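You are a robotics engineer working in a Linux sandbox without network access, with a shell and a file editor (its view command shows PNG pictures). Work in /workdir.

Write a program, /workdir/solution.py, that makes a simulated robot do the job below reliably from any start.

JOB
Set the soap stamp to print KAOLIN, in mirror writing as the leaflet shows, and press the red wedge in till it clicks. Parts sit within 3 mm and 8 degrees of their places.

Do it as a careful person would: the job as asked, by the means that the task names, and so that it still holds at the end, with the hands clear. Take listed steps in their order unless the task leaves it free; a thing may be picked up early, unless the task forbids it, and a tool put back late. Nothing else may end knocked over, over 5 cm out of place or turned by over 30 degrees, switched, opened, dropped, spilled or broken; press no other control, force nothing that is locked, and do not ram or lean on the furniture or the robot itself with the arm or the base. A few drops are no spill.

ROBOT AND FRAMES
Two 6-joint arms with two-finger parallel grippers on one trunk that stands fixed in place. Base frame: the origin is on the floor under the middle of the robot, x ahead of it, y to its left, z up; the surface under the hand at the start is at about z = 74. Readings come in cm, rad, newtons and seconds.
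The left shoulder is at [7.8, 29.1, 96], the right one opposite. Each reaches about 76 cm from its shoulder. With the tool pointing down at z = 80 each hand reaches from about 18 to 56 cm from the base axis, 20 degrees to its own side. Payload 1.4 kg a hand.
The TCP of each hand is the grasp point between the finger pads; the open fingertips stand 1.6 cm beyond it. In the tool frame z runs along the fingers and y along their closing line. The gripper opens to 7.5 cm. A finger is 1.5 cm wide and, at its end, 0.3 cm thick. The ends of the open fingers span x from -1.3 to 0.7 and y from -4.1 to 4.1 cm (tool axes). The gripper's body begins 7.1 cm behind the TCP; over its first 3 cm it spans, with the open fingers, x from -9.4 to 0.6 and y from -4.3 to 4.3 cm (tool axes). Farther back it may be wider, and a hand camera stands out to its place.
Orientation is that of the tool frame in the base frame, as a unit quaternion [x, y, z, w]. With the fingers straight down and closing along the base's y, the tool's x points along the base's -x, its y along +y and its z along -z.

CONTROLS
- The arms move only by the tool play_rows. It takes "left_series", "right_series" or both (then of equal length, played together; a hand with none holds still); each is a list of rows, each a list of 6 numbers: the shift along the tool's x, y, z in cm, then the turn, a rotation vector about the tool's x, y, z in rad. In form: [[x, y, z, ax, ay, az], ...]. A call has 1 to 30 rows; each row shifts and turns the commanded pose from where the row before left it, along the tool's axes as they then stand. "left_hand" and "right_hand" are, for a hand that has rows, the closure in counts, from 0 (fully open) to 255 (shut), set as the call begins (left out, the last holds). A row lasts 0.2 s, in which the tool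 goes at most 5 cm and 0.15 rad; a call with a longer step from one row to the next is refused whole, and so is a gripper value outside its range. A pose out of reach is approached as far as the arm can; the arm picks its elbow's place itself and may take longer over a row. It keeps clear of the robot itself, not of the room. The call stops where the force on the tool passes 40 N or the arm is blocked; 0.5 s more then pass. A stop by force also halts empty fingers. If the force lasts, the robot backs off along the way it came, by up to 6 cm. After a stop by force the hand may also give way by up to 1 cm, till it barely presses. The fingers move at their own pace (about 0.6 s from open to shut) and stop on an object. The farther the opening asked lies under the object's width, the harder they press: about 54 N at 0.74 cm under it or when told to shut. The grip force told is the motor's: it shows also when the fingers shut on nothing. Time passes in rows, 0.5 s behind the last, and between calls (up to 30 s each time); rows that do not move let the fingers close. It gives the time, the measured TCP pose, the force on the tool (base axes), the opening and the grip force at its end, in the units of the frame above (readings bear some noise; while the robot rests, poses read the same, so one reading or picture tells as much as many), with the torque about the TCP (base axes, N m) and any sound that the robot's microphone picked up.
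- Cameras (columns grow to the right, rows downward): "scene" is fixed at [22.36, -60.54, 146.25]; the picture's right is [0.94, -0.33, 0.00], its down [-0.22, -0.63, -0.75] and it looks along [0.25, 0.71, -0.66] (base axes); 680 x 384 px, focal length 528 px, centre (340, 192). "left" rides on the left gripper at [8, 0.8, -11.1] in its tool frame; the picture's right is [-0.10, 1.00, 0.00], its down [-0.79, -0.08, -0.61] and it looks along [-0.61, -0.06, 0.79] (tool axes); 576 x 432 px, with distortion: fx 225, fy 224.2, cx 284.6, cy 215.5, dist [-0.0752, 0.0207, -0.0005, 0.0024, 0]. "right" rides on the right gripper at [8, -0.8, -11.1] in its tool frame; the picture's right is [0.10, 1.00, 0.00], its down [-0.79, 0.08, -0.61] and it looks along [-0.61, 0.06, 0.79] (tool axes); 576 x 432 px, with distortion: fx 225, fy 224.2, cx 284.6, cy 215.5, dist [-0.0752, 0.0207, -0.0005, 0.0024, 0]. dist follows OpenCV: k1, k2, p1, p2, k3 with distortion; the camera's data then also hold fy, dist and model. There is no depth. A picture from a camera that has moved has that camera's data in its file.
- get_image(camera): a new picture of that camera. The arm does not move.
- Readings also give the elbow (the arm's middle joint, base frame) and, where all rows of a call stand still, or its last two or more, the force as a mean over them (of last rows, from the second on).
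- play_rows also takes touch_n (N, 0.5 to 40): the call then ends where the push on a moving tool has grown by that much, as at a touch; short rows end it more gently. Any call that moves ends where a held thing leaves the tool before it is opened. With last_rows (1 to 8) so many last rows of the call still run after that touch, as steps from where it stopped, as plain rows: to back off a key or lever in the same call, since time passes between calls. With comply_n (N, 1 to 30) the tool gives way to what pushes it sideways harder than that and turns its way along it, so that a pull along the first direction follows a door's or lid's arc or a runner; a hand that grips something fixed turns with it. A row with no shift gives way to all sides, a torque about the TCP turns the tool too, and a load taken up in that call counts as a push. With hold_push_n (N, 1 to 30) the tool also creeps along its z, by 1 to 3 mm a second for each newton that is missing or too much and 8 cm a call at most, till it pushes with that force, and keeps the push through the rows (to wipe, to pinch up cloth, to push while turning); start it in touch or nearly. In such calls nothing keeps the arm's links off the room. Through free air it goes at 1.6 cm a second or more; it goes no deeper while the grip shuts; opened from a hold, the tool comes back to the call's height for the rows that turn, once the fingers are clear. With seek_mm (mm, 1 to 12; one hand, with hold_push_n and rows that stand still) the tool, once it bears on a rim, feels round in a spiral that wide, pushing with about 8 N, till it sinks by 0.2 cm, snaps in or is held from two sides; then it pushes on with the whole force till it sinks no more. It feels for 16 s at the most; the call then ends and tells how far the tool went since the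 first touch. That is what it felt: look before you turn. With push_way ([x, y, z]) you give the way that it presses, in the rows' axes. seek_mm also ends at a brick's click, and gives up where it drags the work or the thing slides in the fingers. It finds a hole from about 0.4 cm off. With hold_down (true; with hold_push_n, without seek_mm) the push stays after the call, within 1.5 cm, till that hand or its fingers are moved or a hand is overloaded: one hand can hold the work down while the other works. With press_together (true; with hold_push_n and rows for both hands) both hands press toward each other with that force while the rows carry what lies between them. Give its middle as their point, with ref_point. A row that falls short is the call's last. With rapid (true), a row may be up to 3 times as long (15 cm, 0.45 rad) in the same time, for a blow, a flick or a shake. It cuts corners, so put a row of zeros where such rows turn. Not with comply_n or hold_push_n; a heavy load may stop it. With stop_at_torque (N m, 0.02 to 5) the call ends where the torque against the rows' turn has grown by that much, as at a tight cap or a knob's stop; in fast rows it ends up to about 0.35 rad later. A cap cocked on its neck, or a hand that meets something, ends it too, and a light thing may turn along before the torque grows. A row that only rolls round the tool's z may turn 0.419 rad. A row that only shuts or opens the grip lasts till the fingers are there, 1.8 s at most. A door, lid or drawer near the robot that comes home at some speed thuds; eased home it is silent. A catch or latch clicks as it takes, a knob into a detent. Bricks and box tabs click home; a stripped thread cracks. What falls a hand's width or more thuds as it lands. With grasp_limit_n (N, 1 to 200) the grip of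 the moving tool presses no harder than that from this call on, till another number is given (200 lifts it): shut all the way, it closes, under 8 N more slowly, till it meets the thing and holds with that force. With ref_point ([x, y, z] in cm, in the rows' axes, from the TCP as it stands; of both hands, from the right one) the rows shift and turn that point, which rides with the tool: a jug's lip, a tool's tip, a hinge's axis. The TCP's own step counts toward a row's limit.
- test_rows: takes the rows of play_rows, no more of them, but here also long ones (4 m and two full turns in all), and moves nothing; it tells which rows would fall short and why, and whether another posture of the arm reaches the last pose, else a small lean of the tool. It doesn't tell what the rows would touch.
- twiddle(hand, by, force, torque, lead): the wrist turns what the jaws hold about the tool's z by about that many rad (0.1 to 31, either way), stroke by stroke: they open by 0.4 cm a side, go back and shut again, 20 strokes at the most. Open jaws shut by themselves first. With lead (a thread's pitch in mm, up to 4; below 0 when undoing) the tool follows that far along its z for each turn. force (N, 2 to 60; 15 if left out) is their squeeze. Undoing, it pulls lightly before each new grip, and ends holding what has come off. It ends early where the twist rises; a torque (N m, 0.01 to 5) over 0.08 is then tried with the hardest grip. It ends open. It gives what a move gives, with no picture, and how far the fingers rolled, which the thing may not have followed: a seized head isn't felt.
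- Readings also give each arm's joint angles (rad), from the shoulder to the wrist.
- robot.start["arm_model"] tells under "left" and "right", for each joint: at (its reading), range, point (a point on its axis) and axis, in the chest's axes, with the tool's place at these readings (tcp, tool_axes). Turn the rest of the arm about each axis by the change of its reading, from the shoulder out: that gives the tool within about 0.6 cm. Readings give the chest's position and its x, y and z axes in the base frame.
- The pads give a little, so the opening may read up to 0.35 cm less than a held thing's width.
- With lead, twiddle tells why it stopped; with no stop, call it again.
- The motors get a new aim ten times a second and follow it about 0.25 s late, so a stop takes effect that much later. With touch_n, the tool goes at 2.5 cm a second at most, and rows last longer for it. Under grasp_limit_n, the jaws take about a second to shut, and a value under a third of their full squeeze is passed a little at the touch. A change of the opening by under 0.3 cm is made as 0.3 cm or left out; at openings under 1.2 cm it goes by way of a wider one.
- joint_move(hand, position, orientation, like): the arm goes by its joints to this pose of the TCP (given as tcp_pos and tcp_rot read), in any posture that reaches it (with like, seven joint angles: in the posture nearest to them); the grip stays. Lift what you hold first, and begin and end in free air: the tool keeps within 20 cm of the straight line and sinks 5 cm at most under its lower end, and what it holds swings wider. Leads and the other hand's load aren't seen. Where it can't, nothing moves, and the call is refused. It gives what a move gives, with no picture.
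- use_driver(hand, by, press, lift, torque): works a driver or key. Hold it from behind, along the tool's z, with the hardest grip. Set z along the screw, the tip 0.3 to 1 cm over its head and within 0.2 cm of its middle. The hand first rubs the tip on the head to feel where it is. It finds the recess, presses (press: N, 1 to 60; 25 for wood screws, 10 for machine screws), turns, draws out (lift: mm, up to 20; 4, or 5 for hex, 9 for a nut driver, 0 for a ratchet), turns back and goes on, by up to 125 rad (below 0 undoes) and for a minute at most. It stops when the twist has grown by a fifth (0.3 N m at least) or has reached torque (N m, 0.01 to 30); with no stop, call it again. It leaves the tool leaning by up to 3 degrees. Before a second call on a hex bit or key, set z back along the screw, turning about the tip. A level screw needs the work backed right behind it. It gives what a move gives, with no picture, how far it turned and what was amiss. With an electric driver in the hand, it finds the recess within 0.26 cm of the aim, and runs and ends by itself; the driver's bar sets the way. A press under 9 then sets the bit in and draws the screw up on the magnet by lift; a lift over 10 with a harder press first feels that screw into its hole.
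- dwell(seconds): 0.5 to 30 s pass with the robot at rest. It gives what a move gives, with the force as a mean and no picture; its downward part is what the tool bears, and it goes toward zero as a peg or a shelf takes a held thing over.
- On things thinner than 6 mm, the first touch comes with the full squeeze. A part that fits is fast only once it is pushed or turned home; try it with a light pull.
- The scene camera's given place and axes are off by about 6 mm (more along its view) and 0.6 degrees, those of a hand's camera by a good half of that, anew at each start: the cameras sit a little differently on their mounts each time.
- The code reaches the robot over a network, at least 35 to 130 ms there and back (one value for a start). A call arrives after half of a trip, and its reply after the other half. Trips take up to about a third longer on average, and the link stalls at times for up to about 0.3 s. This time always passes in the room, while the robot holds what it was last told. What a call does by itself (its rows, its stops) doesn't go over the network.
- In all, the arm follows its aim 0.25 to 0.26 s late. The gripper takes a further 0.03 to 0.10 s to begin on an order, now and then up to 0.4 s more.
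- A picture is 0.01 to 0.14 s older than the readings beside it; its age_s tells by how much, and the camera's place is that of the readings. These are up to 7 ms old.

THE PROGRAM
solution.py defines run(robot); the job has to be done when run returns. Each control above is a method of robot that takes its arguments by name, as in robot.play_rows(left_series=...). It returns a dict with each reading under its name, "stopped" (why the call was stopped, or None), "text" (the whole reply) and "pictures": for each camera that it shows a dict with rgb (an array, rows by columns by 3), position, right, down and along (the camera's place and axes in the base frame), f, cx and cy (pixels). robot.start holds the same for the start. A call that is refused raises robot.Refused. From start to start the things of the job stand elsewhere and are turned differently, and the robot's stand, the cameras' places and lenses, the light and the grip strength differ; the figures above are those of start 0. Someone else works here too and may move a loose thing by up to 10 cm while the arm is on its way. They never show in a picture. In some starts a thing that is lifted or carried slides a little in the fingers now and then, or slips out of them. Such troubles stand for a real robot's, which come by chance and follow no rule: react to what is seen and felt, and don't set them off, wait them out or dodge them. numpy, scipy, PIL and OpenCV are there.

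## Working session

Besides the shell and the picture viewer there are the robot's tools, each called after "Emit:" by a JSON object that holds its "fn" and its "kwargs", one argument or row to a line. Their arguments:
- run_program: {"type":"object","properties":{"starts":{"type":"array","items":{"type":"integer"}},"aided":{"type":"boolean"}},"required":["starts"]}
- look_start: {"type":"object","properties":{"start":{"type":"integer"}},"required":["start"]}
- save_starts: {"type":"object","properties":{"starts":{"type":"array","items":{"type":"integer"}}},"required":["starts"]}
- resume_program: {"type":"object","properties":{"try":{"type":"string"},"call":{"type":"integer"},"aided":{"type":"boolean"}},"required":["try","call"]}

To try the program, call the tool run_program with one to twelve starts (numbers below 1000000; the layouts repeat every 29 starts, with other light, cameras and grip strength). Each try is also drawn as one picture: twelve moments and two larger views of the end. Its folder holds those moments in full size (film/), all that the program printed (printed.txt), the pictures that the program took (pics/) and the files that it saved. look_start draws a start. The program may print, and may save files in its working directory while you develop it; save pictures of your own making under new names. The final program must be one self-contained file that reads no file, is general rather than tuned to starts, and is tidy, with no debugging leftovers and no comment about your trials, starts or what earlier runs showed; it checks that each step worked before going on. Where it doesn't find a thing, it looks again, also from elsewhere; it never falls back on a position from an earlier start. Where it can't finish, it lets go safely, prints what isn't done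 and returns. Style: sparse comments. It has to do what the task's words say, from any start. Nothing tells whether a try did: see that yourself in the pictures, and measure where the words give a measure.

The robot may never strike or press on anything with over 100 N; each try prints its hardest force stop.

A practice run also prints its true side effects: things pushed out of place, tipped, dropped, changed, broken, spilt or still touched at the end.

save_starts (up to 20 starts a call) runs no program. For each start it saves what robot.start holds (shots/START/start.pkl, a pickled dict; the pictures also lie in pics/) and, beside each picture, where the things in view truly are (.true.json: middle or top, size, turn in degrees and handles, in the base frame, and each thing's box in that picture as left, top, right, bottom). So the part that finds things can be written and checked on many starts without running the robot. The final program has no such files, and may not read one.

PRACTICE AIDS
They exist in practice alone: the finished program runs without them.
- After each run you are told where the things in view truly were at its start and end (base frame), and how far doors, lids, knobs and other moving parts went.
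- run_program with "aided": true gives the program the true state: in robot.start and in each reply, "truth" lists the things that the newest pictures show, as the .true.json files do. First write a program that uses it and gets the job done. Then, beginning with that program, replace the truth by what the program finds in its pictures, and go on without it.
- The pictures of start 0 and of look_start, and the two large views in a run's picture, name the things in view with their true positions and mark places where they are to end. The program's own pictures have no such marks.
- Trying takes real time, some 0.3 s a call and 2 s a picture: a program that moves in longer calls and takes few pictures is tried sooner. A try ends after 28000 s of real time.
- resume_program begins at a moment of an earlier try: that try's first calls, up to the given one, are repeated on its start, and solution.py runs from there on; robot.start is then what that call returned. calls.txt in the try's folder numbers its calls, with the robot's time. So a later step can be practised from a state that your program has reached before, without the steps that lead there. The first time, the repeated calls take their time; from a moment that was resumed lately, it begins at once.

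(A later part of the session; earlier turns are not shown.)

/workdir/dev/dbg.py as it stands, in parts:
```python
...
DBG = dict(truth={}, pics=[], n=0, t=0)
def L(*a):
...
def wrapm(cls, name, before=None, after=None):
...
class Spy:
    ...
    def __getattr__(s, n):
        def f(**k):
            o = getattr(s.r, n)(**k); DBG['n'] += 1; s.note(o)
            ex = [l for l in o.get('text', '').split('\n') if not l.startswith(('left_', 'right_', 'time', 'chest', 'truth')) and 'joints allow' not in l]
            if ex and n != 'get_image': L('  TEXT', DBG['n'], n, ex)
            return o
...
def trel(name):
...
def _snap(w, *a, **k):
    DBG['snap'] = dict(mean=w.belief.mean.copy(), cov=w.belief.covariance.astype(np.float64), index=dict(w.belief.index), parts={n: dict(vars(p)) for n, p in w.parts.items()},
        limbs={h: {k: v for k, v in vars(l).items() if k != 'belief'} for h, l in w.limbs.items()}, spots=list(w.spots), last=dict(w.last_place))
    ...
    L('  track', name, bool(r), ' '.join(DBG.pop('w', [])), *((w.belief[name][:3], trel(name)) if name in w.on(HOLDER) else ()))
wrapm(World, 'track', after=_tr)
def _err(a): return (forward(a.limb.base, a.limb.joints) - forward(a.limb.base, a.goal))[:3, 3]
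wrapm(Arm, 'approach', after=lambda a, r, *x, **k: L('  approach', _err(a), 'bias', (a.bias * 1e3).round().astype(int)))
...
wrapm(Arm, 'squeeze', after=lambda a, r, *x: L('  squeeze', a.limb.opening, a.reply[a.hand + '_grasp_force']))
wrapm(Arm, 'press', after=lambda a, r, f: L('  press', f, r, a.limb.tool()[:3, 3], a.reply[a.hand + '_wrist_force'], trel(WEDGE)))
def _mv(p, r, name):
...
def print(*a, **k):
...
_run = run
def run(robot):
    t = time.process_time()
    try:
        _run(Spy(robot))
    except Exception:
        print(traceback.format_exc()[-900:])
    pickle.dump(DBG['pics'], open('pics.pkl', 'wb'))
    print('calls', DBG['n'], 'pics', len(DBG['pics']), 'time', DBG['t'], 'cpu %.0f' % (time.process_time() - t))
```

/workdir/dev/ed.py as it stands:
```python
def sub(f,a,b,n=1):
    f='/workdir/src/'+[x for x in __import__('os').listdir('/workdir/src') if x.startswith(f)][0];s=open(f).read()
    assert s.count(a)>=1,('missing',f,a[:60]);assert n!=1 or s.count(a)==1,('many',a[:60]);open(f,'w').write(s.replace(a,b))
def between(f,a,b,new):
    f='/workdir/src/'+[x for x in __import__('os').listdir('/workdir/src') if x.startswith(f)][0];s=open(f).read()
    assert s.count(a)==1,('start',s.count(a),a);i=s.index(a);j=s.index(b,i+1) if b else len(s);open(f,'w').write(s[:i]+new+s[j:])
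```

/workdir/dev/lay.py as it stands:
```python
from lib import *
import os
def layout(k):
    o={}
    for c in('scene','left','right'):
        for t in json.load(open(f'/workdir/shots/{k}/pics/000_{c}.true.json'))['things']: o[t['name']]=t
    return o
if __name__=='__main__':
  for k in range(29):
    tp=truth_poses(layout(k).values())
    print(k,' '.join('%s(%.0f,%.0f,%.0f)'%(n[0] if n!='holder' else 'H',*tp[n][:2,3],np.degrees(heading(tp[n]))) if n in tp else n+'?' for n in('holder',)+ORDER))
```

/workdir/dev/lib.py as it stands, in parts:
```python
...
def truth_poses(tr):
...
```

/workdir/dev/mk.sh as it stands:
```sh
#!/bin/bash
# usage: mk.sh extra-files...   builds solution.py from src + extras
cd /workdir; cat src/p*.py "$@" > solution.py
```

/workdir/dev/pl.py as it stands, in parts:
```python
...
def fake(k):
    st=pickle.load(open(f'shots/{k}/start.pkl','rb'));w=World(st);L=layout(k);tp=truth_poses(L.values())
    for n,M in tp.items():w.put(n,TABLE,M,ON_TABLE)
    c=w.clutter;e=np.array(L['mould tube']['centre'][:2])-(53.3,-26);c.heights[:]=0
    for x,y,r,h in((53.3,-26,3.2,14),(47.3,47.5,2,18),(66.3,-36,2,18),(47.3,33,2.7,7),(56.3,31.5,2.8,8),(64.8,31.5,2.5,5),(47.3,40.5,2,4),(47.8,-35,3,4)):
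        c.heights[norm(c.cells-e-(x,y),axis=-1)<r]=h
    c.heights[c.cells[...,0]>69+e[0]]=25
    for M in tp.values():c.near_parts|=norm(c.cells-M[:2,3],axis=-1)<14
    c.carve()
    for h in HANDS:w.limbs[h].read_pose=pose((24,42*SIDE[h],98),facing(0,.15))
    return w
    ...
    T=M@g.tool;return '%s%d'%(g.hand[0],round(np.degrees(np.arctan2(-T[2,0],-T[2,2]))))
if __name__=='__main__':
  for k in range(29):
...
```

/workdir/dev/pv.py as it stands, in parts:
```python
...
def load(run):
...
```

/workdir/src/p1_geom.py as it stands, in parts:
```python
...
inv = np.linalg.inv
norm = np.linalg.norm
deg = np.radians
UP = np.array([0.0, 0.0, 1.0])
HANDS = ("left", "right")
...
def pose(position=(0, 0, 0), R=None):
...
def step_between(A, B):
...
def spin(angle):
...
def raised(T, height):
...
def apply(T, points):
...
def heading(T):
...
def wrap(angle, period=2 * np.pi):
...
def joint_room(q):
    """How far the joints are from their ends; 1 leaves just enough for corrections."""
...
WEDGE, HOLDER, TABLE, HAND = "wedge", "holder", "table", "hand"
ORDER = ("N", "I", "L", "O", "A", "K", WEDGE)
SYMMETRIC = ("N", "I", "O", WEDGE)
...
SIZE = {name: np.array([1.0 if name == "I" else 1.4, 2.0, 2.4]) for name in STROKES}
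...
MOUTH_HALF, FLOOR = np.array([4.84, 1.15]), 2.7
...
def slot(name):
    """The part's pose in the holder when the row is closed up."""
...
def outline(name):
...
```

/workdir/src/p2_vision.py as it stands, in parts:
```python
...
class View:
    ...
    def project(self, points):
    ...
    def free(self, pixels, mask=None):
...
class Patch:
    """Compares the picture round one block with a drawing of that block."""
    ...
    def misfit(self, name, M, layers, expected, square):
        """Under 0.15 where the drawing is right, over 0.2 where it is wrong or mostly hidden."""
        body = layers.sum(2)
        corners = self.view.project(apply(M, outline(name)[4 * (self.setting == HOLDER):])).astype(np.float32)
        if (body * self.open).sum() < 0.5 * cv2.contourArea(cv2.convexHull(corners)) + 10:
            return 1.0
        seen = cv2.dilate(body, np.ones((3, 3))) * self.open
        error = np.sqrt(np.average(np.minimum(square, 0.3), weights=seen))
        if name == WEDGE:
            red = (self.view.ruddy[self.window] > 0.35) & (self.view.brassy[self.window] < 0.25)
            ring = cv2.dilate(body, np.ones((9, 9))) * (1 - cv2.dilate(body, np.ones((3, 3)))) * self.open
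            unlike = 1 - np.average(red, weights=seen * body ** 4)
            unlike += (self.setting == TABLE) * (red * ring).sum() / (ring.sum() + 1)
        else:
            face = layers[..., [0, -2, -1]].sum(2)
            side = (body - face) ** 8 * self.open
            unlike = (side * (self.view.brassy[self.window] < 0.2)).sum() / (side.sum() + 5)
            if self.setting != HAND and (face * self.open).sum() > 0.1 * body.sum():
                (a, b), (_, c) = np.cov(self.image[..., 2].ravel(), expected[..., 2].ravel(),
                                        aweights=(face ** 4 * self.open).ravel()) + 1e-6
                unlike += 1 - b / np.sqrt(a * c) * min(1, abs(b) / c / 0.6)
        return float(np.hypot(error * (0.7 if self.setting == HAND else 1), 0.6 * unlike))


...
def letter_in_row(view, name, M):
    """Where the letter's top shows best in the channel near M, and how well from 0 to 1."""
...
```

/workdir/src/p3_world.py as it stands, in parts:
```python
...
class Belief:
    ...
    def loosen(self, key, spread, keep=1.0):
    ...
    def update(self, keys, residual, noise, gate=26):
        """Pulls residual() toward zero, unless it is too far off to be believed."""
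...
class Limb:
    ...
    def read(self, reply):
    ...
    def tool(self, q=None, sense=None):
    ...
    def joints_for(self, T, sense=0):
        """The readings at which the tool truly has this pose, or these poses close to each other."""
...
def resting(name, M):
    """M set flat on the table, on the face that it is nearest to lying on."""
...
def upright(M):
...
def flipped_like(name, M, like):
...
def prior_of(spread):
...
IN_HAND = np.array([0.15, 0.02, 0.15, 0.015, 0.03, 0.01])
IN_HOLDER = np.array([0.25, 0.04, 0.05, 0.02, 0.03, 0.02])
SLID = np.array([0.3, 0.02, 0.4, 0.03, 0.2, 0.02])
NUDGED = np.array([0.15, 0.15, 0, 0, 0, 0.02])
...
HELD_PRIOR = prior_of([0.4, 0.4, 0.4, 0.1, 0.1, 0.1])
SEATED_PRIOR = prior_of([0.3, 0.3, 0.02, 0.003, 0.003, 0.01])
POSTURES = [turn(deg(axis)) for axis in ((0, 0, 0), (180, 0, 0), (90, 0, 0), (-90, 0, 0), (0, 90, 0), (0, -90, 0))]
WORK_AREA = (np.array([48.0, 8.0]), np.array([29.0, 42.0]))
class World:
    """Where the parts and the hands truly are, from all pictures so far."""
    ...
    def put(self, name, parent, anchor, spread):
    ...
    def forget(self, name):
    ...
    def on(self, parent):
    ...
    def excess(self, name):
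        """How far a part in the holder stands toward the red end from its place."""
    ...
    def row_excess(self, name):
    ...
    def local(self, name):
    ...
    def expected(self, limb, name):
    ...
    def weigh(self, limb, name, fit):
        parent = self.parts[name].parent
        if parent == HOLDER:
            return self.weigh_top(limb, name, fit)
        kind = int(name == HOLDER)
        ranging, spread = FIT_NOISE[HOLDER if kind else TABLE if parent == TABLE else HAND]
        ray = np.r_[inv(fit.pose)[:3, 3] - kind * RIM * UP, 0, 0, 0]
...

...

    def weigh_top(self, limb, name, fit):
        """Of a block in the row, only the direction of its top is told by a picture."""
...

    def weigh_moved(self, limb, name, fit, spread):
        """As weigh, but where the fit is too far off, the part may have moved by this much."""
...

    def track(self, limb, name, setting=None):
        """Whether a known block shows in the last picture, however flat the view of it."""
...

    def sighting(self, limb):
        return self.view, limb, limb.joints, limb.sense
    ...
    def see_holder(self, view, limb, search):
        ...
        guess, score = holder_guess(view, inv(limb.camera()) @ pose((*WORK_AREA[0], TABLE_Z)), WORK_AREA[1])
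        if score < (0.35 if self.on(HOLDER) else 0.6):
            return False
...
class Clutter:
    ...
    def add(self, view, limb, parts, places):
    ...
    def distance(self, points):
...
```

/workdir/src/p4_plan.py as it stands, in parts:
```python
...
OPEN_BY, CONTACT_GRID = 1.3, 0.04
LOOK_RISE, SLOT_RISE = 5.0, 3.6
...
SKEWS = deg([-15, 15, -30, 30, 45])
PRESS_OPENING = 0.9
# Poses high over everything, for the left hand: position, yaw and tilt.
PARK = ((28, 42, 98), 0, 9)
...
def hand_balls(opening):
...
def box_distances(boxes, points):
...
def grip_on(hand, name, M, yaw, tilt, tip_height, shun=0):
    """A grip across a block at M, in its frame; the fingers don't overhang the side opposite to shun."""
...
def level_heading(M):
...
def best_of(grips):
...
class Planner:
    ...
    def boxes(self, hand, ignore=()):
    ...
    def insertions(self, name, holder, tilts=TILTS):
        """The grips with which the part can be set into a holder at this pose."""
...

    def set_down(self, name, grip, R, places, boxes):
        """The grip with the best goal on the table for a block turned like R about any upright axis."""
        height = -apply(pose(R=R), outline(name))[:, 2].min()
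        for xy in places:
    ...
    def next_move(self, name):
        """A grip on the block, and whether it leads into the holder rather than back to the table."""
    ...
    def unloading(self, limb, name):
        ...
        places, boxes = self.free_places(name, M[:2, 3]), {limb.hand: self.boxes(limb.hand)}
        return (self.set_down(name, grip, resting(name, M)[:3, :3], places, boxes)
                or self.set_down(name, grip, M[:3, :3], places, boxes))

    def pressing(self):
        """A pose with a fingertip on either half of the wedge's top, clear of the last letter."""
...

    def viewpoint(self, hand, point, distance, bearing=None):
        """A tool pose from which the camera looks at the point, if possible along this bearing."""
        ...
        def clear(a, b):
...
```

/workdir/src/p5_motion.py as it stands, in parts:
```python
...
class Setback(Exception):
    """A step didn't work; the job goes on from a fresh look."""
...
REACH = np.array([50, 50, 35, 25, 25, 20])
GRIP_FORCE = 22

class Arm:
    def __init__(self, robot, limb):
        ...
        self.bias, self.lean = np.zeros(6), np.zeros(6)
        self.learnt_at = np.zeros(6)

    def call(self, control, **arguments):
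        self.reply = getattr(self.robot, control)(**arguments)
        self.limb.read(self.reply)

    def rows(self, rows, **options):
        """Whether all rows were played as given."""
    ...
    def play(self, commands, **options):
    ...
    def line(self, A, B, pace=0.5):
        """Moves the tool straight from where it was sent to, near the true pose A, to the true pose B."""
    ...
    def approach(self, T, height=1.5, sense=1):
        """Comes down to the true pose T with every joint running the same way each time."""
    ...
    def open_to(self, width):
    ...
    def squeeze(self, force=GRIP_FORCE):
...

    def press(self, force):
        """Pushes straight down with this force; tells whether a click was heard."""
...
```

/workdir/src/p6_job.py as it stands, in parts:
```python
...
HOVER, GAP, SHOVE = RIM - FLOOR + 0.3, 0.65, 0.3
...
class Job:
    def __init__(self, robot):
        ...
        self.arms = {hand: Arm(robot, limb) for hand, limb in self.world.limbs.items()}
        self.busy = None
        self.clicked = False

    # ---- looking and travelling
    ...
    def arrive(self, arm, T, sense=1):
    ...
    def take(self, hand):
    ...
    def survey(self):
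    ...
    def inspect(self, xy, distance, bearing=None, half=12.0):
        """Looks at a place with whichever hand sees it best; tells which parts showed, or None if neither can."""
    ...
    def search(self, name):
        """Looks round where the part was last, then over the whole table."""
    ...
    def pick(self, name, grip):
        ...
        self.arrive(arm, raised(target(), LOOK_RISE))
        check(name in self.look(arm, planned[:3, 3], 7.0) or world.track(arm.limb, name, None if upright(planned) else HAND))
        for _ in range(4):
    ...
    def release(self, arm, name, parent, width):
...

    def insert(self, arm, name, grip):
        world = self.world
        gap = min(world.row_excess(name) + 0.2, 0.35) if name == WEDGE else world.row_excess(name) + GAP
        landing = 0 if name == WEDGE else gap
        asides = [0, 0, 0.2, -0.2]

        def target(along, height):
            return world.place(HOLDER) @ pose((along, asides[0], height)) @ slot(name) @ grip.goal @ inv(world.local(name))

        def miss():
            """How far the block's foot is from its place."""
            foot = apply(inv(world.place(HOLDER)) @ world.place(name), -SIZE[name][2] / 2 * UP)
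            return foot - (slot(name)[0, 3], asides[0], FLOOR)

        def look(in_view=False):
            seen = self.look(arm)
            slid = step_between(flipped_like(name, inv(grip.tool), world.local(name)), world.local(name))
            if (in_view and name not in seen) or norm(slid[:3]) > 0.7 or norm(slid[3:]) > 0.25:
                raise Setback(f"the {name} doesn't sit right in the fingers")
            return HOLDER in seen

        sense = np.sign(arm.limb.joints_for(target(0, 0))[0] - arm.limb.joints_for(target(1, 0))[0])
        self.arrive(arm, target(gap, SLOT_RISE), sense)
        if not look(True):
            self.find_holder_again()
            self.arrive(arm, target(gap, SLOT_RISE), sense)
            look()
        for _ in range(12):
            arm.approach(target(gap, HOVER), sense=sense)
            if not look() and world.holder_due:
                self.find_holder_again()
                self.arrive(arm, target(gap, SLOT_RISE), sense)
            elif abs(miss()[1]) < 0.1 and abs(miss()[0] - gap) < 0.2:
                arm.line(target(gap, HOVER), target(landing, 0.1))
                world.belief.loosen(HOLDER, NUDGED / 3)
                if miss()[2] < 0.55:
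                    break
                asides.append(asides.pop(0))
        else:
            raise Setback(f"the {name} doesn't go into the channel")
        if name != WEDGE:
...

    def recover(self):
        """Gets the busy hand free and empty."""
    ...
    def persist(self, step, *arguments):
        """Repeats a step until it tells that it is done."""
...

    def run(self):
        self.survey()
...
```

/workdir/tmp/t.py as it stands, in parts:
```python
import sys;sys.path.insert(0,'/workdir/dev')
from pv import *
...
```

```bash
cd /workdir && cat > tmp/e.py <<'E'
import sys;sys.path.insert(0,'/workdir/dev')
from ed import *
# vision
sub('p2','''        corners = self.view.project(apply(M, outline(name)[4 * (self.setting == HOLDER):])).astype(np.float32)''','''        corners = self.view.project(apply(M, outline(name))).astype(np.float32)''')
# world
between('p3','    def weigh_top(self, limb, name, fit):','    def weigh_moved(','')
sub('p3','''        if parent == HOLDER:
            return self.weigh_top(limb, name, fit)
''','')
between('p3','    def track(self, limb, name, setting=None):','    def sighting(','''    def track(self, limb, name, setting):
        """Whether a known block on the table shows in the last picture, however flat the view of it."""
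        if name not in self.parts:
            return False
        M = self.expected(limb, name)
        fit = Patch(self.view, name, M, 10, self.view.hidden, setting).fit(name, M, HELD_PRIOR, 10)
        return fit.cost < 0.25 and self.weigh_moved(limb, name, fit, NUDGED)

    def see_seated(self, limb, name):
        """Whether the last picture shows the letter in its place in the row, the right way up."""
        view, M, top = self.view, self.expected(limb, HOLDER) @ slot(name), SIZE[name][2] / 2 * UP
        if not view.free(view.project(apply(M, outline(name)[4:]))).all() or inv(M)[2, 3] < 0.45 * norm(M[:3, 3]):
            return False
        found, score = letter_in_row(view, name, M)
        if score < 0.65 or (name not in SYMMETRIC and score < letter_in_row(view, name, found @ spin(np.pi))[1]):
            return False
        direction = apply(found, top) / norm(apply(found, top))
        for _ in range(2):
            if self.belief.update(limb.keys + [name, HOLDER], lambda: np.cross(
                    apply(self.expected(limb, name), top), direction), 0.07 ** 2 * np.eye(3)):
                return True
            self.belief.loosen(name, (0.4, 0, 0, 0, 0, 0))
        return False

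''')
sub('p3','''SEATED_PRIOR = prior_of([0.3, 0.3, 0.02, 0.003, 0.003, 0.01])
''','')
sub('p3','IN_HOLDER = np.array([0.25, 0.04, 0.05, 0.02, 0.03, 0.02])','IN_HOLDER = np.array([0.15, 0.04, 0.02, 0.01, 0.01, 0.02])')
sub('p3','''        if score < (0.35 if self.on(HOLDER) else 0.6):''','''        if score < (0.35 if any(part.parent == HOLDER for part in self.parts.values()) else 0.6):''')
# planner
between('p4','    def pressing(self):','    def viewpoint(','')
sub('p4','PRESS_OPENING = 0.9\n','')
sub('p4','''    def set_down(self, name, grip, R, places, boxes):''','''    def set_down(self, name, grip, R, places, boxes, drop=0.0):''')
sub('p4','height = -apply(pose(R=R), outline(name))[:, 2].min()','height = drop - apply(pose(R=R), outline(name))[:, 2].min()')
sub('p4','''        return (self.set_down(name, grip, resting(name, M)[:3, :3], places, boxes)
                or self.set_down(name, grip, M[:3, :3], places, boxes))''','''        for drop, R in product((0, 0.8), (resting(name, M)[:3, :3], M[:3, :3])):
            found = self.set_down(name, grip, R, places, boxes, drop)
            if found:
                return found''')
# motion
between('p5','    def press(self, force):',None,'''    def press(self):
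        """Pushes straight down, ever harder, till a click is heard; then eases off."""
        start = self.command
        for depth in np.arange(1, 8, 0.6):
            self.play([raised(start, -depth)] * 3)
            if self.clicked or self.reply[f"{self.hand}_wrist_force"][2] > PRESS_FORCE:
                break
        self.play([raised(start, -depth * share) for share in (0.6, 0.3, 0.1, 0.1)])
        self.command = self.command
''')
sub('p5','''(0.6, 0.3, 0.1, 0.1)])
        self.command = self.command
''','''(0.6, 0.3, 0, 0)])
''')
sub('p5','GRIP_FORCE = 22','GRIP_FORCE, PRESS_FORCE = 22, 31')
sub('p5','''        self.learnt_at = np.zeros(6)

''','''        self.learnt_at = np.zeros(6)
        self.clicked = False

''')
sub('p5','''        self.limb.read(self.reply)
''','''        self.limb.read(self.reply)
        self.clicked |= any(sound in str(self.reply.get("heard", "")) for sound in ("snap", "click"))
''')
# job
sub('p6','''        self.busy = None
        self.clicked = False
''','''        self.busy = None
''')
sub('p6','world.track(arm.limb, name, None if upright(planned) else HAND)','world.track(arm.limb, name, TABLE if upright(planned) else HAND)')
between('p6','    def insert(self, arm, name, grip):','    def recover(self):','''    def insert(self, arm, name, grip):
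        world = self.world
        gap = min(world.row_excess(name) + 0.2, 0.35) if name == WEDGE else world.row_excess(name) + GAP
        landing = 0 if name == WEDGE else gap
        asides = [(0, 0), (0.15, 0), (0, 0.2), (0, -0.2), (-0.15, 0)]
        arm.clicked = False

        def target(along, height):
            place = pose(np.add((along, 0, height), (*asides[0], 0))) @ slot(name)
            return world.place(HOLDER) @ place @ grip.goal @ inv(world.local(name))

        def miss():
            """How far the block's foot is from its place."""
            foot = apply(inv(world.place(HOLDER)) @ world.place(name), -SIZE[name][2] / 2 * UP)
            return foot - (slot(name)[0, 3], 0, FLOOR) - (*asides[0], 0)

        def look(in_view=False):
            seen = self.look(arm)
            slid = step_between(flipped_like(name, inv(grip.tool), world.local(name)), world.local(name))
            if (in_view and name not in seen) or norm(slid[:3]) > 0.7 or norm(slid[3:]) > 0.25:
                raise Setback(f"the {name} doesn't sit right in the fingers")
            for last in ORDER[:ORDER.index(name)][-1:] * (HOLDER in seen):
                world.see_seated(arm.limb, last)
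            return HOLDER in seen

        sense = np.sign(arm.limb.joints_for(target(0, 0))[0] - arm.limb.joints_for(target(1, 0))[0])
        self.arrive(arm, target(gap, SLOT_RISE), sense)
        if not look(True):
            self.find_holder_again()
            self.arrive(arm, target(gap, SLOT_RISE), sense)
            look()
        for _ in range(12):
            arm.approach(target(gap, HOVER), sense=sense)
            if not look() and world.holder_due:
                self.find_holder_again()
                self.arrive(arm, target(gap, SLOT_RISE), sense)
            elif abs(miss()[1]) < 0.1 and abs(miss()[0] - gap) < 0.2:
                arm.line(target(gap, HOVER), target(landing, 0.1))
                world.belief.loosen(HOLDER, NUDGED / 3)
                if miss()[2] < 0.55:
                    break
                asides.append(asides.pop(0))
        else:
            raise Setback(f"the {name} doesn't go into the channel")
        if name != WEDGE:
            arm.line(target(gap, 0.1), target(-SHOVE, 0.05), 0.25)
        self.leave_in_row(arm, name, grip)

    def leave_in_row(self, arm, name, grip):
        self.world.belief.loosen(HOLDER, NUDGED)
        self.release(arm, name, HOLDER, grip.width)
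        if name != WEDGE and self.unseated([name]):
            self.world.forget(name)
            raise Setback(f"the {name} isn't in the channel")

    def unseated(self, letters):
        """Which of these letters don't show in the row, from here or from above."""
        seen = self.look(self.busy)
        for bearing in (None, 0, 1.5, -1.5, "done"):
            if HOLDER in seen:
                letters = [name for name in letters if not self.world.see_seated(self.busy.limb, name)]
            if not letters or bearing == "done":
                return letters
            seen = self.inspect(self.world.place(HOLDER)[:2, 3], 24, bearing) or ()

    def find_holder_again(self):
        """Looks at the holder from above; any plan is void if it has moved."""
        before = self.world.place(HOLDER)
        if HOLDER not in (self.inspect(before[:2, 3], 28) or ()):
            self.world.forget(HOLDER)
            raise Setback("the holder isn't where it was")
        moved = step_between(before, self.world.place(HOLDER))
        if norm(moved[:3]) > 1.5 or norm(moved[3:]) > 0.2:
            raise Setback("the holder has moved")

    def grip_in_row(self, name, force):
        """Takes hold of a part that stands in the channel."""
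        world = self.world
        grip = best_of(self.planner.insertions(name, world.place(HOLDER)))
        if grip is None:
            raise Setback(f"the {name} can't be reached in the holder")
        arm = self.take(grip.hand)

        def target(height):
            return world.place(HOLDER) @ pose((world.excess(name), 0, height)) @ slot(name) @ grip.tool

        arm.open_to(grip.width + OPEN_BY)
        self.arrive(arm, target(SLOT_RISE))
        if HOLDER not in self.look(arm):
            self.find_holder_again()
            self.take(grip.hand)
            self.arrive(arm, target(SLOT_RISE))
        for _ in range(4):
            arm.approach(target(1.8))
            self.look(arm)
            if np.all(abs(step_between(target(1.8), arm.limb.tool())[:2]) < (0.25, 0.12)):
                break
        arm.line(target(1.8), target(0.25))
        arm.squeeze(force)
        if abs(arm.limb.opening - grip.width + 0.1) > 0.25:
            arm.open_to(grip.width + OPEN_BY)
            world.forget(name)
            raise Setback(f"the {name} doesn't stand in the channel")
        return arm, grip

    def close_up(self, name):
        arm, grip = self.grip_in_row(name, GRIP_FORCE)
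        T = arm.limb.tool(arm.goal, arm.lean[0])
        arm.line(T, pose(-(self.world.excess(name) + SHOVE) * self.world.place(HOLDER)[:3, 0]) @ T, 0.25)
        self.leave_in_row(arm, name, grip)

    def set_part(self, name):
        world = self.world
        for wanted in (HOLDER, name):
            self.search(wanted)
        if world.parts[name].parent == TABLE:
            grip, straight = self.planner.next_move(name)
            if grip is None:
                raise Setback(f"the {name} can't be gripped")
            (self.insert if straight else self.set_down)(self.pick(name, grip), name, grip)
        elif world.excess(name) > (0.3 if name == ORDER[-2] else 0.7):
            self.close_up(name)
        else:
            return True
        return False

    def lock(self):
        """Sets the wedge and pushes it home, held by its sides so that it can't tip."""
        if not self.set_part(WEDGE):
            return False
        if not self.busy.clicked:
            arm, grip = self.grip_in_row(WEDGE, 200)
            arm.press()
            self.leave_in_row(arm, WEDGE, grip)
            if not arm.clicked:
                raise Setback("the wedge didn't click")
        return True

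''')
between('p6','    def run(self):','def run(robot):','''    def proofread(self):
        wrong = self.unseated(list(LETTERS))
        if wrong:
            print("Not done: these letters don't show in their places:", *wrong)
        else:
            print("Done: the stamp reads KAOLIN in mirror writing, and the wedge has clicked.")
        return True

    def run(self):
        self.survey()
        for k, name in enumerate(LETTERS):
            if not self.persist(self.set_part, name):
                print("Not done: the wedge, and the letters", *LETTERS[k:])
                break
        else:
            if self.persist(self.lock):
                self.persist(self.proofread)
            else:
                print("Not done: the letters are set, but the wedge hasn't clicked.")
        if not self.persist(self.withdraw):
            print("Not done: a hand isn't clear.")


''')
sub('p1','''ORDER = ("N", "I", "L", "O", "A", "K", WEDGE)''','''LETTERS = tuple(reversed("KAOLIN"))
ORDER = (*LETTERS, WEDGE)''')
E
python3 tmp/e.py; python3 - <<'E'
s=open('/workdir/dev/dbg.py').read()
s=s.replace('''wrapm(World, 'track', after=_tr)''','''wrapm(World, 'track', after=_tr)
wrapm(World, 'see_seated', after=lambda w, r, limb, name: L('  seated', name, bool(r), w.belief[name][:2], trel(name)))''')
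s=s.replace('''lambda a, r, f: L('  press', f, r, a.limb.tool()[:3, 3], a.reply[a.hand + '_wrist_force'], trel(WEDGE))''','''lambda a, r: L('  press', '%.0f' % DBG.get('F', 0), a.clicked, a.limb.tool()[:3, 3], a.reply[a.hand + '_wrist_force'], trel(WEDGE))''')
s=s.replace('''            ex = [l for''','''            DBG['F'] = max(DBG.get('F', 0), *[o.get(h + '_wrist_force', [0] * 3)[2] for h in HANDS])
            ex = [l for''')
open('/workdir/dev/dbg.py','w').write(s)
E
python3 dev/pl.py 2>&1 | cut -c1-150
```

```text
0 N:l10(7.7) I:r10(6.8) L:r10(6.8) O:*l38(12.9) A:l0(6.3) K:r0(6.5) w:*r10(12.0) 0.6s
1 N:*r38(13.7) I:*l38(12.9) L:l20(7.0) O:r20(7.1) A:*l30(14.0) K:r20(7.4) w:l20(5.7) 0.6s
2 N:l20(7.6) I:l10(6.8) L:l20(7.3) O:r-12(5.7) A:l20(6.5) K:*l30(14.2) w:*l38(13.3) 0.5s
3 N:l10(7.7) I:l20(6.7) L:*l10(14.6) O:*l38(13.0) A:l10(7.0) K:l20(6.5) w:l10(6.7) 0.4s
4 N:l10(6.7) I:*r10(13.5) L:*r44(11.6) O:l20(7.1) A:l20(7.2) K:l20(6.1) w:l20(6.7) 0.5s
5 N:*l30(13.8) I:*r10(13.4) L:l20(6.5) O:l20(6.5) A:*r20(13.8) K:*r30(13.1) w:*r30(13.2) 0.8s
6 N:*l20(13.6) I:*r38(10.5) L:l0(6.8) O:*l30(13.7) A:r20(6.1) K:l10(7.5) w:l20(6.9) 0.6s
7 N:l20(7.6) I:l20(6.7) L:*r20(14.0) O:*l30(13.7) A:l10(7.0) K:l10(6.9) w:l10(6.7) 0.6s
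8 N:l20(6.9) I:*r30(13.2) L:l20(6.8) O:r20(6.7) A:*l30(14.0) K:l10(7.5) w:*l44(12.2) 0.6s
9 N:l10(6.1) I:*l38(12.5) L:l20(6.5) O:l10(6.2) A:*l10(14.5) K:l20(6.6) w:l10(7.7) 0.5s
10 N:l10(7.7) I:l20(6.0) L:l10(6.7) O:l20(7.1) A:l10(6.4) K:l10(7.3) w:l10(7.7) 0.4s
11 N:*r10(13.9) I:*r20(12.6) L:*r10(13.1) O:*r10(12.2) A:*r10(12.0) K:*r38(8.5) w:*r10(11.1) 2.6s
12 N:NOSLOT I:NOSLOT L:NOSLOT O:NOSLOT A:NOSLOT K:NOSLOT w:NOSLOT 0.0s
13 N:r10(6.7) I:r20(5.7) L:*l20(14.0) O:r10(7.2) A:*r30(14.0) K:r10(7.5) w:*l30(13.5) 0.5s
14 N:r0(6.9) I:l20(6.3) L:*r38(11.8) O:r20(6.8) A:l20(6.4) K:*l10(14.1) w:r20(6.9) 0.7s
15 N:l0(6.0) I:l10(6.6) L:l10(7.0) O:*l38(12.9) A:*l38(12.9) K:*r10(14.6) w:*l10(14.5) 0.9s
16 N:NONE I:r20(5.5) L:r20(6.6) O:r10(7.2) A:*l10(14.4) K:*l10(14.6) w:*l10(13.8) 0.9s
17 N:r0(5.7) I:r10(6.6) L:*r10(14.2) O:*l20(14.1) A:r20(6.8) K:*r38(13.4) w:*l30(13.9) 0.7s
18 N:l10(7.7) I:l10(6.8) L:l20(6.3) O:l10(7.2) A:l10(7.0) K:*l44(12.5) w:l10(6.7) 0.4s
19 N:l44(4.4) I:l44(4.9) L:l38(5.7) O:l38(5.5) A:l30(5.7) K:l30(5.7) w:*l38(9.7) 10.3s
20 N:l10(7.7) I:*l30(13.0) L:*l30(13.1) O:l10(7.2) A:l20(5.6) K:l10(6.7) w:l-12(4.4) 0.5s
21 N:l10(7.7) I:*l30(12.6) L:l10(6.8) O:l10(7.2) A:*l38(13.2) K:*l0(13.7) w:l10(6.7) 0.6s
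22 N:l20(7.3) I:*l30(13.0) L:*l38(13.1) O:r20(6.4) A:l10(7.0) K:*r20(13.5) w:*l30(13.6) 0.6s
23 N:r10(6.7) I:r20(5.7) L:l10(6.7) O:l20(6.9) A:*r38(12.2) K:*l30(14.1) w:r20(7.4) 0.6s
24 N:l10(7.3) I:*r20(13.4) L:*l38(11.2) O:l20(6.1) A:l20(6.9) K:*l30(13.2) w:l20(5.7) 0.6s
25 N:l10(7.7) I:r10(6.6) L:l20(7.1) O:*l30(13.7) A:*l10(14.2) K:r20(7.4) w:r20(7.6) 0.6s
26 N:l20(6.9) I:*r44(11.0) L:l20(7.2) O:l20(7.1) A:*l10(14.1) K:*r20(13.9) w:l20(6.4) 0.6s
27 N:l20(7.1) I:l20(6.6) L:*l30(13.7) O:l20(6.3) A:l20(6.9) K:NONE w:*l44(11.9) 0.4s
28 N:l10(7.7) I:l20(6.1) L:*l10(14.6) O:l10(7.0) A:*l0(14.0) K:*l20(14.1) w:r0(6.6) 0.7s
```

```bash
cd /workdir && cat > dev/x11.py <<'E'
from pl import *
def why(w,name):
    pl=Planner(w);M=w.place(name);boxes={h:pl.boxes(h,[name]) for h in HANDS}
    print(name,M[:2,3],np.degrees(heading(M)).round(),{n:w.place(n)[:2,3].round() for n in w.on(TABLE)+[HOLDER]})
    for hand,yaw in product(HANDS,deg(np.arange(0,360,15))):
        s=''
        for tilt in deg([10,20,30,38,44,50]):
            g=grip_on(hand,name,M,level_heading(M)+yaw,tilt,.9);T=M@g.tool;limb=w.limbs[hand]
            poses=np.array([raised(T,h) for h in (6.5,2.5,0)]);room=joint_room(limb.joints_for(poses))
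            b=hand_balls(round(g.width+OPEN_BY,1));pts=(b[:,:3]@poses[:,:3,:3].transpose(0,2,1)+poses[:,None,:3,3]).reshape(-1,3);r=np.tile(b[:,3],3)
            d=box_distances(boxes[hand],pts)-r
            s+=' %4.1f/%4.1f%s/%4.1f |'%(room,d.min(),'cf'[b[d.argmin()%len(b),3]<1],(w.clutter.distance(pts)-np.maximum(r,.6)).min()) if room>0 else '        -        |'
        if '/' in s:print('  ',hand[0],'%4.0f'%np.degrees(wrap(level_heading(M)+yaw)),s)
if __name__=='__main__':
  for k,n in eval(sys.argv[1]):
    w=fake(k)
    for m in ORDER[:ORDER.index(n)]:w.put(m,HOLDER,slot(m),IN_HAND)
    why(w,n)
E
python3 dev/x11.py "[(16,'N'),(27,'K')]"
```

```text
N [70.   1.7] -173.0 {'N': array([70.,  2.]), 'I': array([52., -3.]), 'L': array([49.,  0.]), 'O': array([43., -4.]), 'A': array([52., 19.]), 'K': array([38.,  8.]), 'wedge': array([35., 16.]), 'E': array([55., -8.]), 'T': array([48., 15.]), 'holder': array([ 36., -18.])}
K [70.2 10. ] -63.0 {'K': array([70., 10.]), 'wedge': array([55., -7.]), 'T': array([48., 25.]), 'E': array([55.,  2.]), 'holder': array([54., 16.])}Traceback (most recent call last):
  File "/workdir/dev/x11.py", line 18, in <module>
    why(w,n)
    ~~~^^^^^
  File "/workdir/dev/x11.py", line 12, in why
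    s+=' %4.1f/%4.1f%s/%4.1f |'%(room,d.min(),'cf'[b[d.argmin()%len(b),3]<1],(w.clutter.distance(pts)-np.maximum(r,.6)).min()) if room>0 else '        -        |'
                                              ~~~~^^^^^^^^^^^^^^^^^^^^^^^^^^
TypeError: string indices must be integers, not 'numpy.bool'
```

Emit:
{"fn": "save_starts", "kwargs": {
  "starts": [45,74,103,56,85,41,70]
}}

```text
shots/45: start.pkl, pics/000_scene.true.json, pics/000_right.true.json, pics/000_left.true.json
shots/74: start.pkl, pics/000_scene.true.json, pics/000_right.true.json, pics/000_left.true.json
shots/103: start.pkl, pics/000_scene.true.json, pics/000_right.true.json, pics/000_left.true.json
shots/56: start.pkl, pics/000_scene.true.json, pics/000_right.true.json, pics/000_left.true.json
shots/85: start.pkl, pics/000_scene.true.json, pics/000_right.true.json, pics/000_left.true.json
shots/41: start.pkl, pics/000_scene.true.json, pics/000_right.true.json, pics/000_left.true.json
shots/70: start.pkl, pics/000_scene.true.json, pics/000_right.true.json, pics/000_left.true.json
```

```bash
cd /workdir && cat > tmp/t.py <<'E'
import sys;sys.path.insert(0,'/workdir/dev')
from lay import *
for k in list(range(29))+[45,74,103,56,85,41,70]:
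    tp=truth_poses(layout(k).values());st=pickle.load(open(f'shots/{k}/start.pkl','rb'));w=World(st)
    d={n:min(norm(tp[n][:2,3]-l.base[:2]) for l in w.limbs.values()) for n in (HOLDER,)+ORDER}
    far=[(n[0],round(v,1),tp[n][:2,3].tolist(),round(np.degrees(heading(tp[n])))) for n,v in d.items() if v>(60 if n!=HOLDER else 52)]
    if far:print(k,w.limbs['left'].base,str(far).replace('np.float64',''))
E
python3 tmp/t.py
```

```text
0 [ 6. 30. 96.] [('O', (61.5), [61.5, 3.4], -46)]
1 [ 6.   29.99 96.  ] [('N', (60.8), [61.9, -6.2], 10)]
2 [ 5.99 29.99 95.98] [('w', (60.8), [61.5, 5.3], 66)]
3 [ 6.02 30.01 96.  ] [('O', (61.9), [63.3, 6.6], -10)]
4 [ 6.01 30.01 96.  ] [('L', (64.4), [63.4, 0.7], 5)]
9 [ 5.99 29.99 96.  ] [('I', (60.7), [62.9, 8.8], -124)]
11 [ 5.99 30.   95.98] [('h', (52.4), [52.0, 4.9], -101)]
12 [ 6.   30.01 96.02] [('h', (63.3), [62.8, 2.1], -98)]
14 [ 6.01 29.99 95.99] [('L', (60.6), [60.2, -2.9], -12)]
16 [ 5.99 29.98 96.02] [('N', (70.0), [70.0, 1.7], -173)]
19 [ 6.   30.02 95.99] [('h', (59.8), [58.6, 1.6], 121)]
22 [ 5.98 29.99 96.  ] [('L', (61.2), [62.4, 6.3], -136)]
23 [ 6.01 30.   95.99] [('A', (61.2), [63.0, -7.6], 73)]
24 [ 6.01 29.98 95.99] [('L', (61.8), [66.6, 17.7], 92)]
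27 [ 6.   30.01 96.  ] [('K', (67.2), [70.2, 10.0], -63)]
45 [ 6.01 30.01 95.99] [('N', (70.0), [70.0, 1.7], -173)]
74 [ 6.   29.99 95.99] [('N', (70.0), [70.0, 1.7], -173)]
103 [ 6.   29.99 96.01] [('N', (70.0), [70.0, 1.7], -173)]
56 [ 6.01 30.01 96.  ] [('K', (67.2), [70.2, 10.0], -63)]
85 [ 5.99 30.01 95.99] [('K', (67.3), [70.2, 10.0], -63)]
41 [ 6.   30.   95.98] [('h', (63.3), [62.8, 2.1], -98)]
70 [ 6.   30.01 95.99] [('h', (63.3), [62.8, 2.1], -98)]
```

```bash
cd /workdir && dev/mk.sh dev/dbg.py && python3 -c "import ast;ast.parse(open('solution.py').read())"
```

```text
(no output)
```

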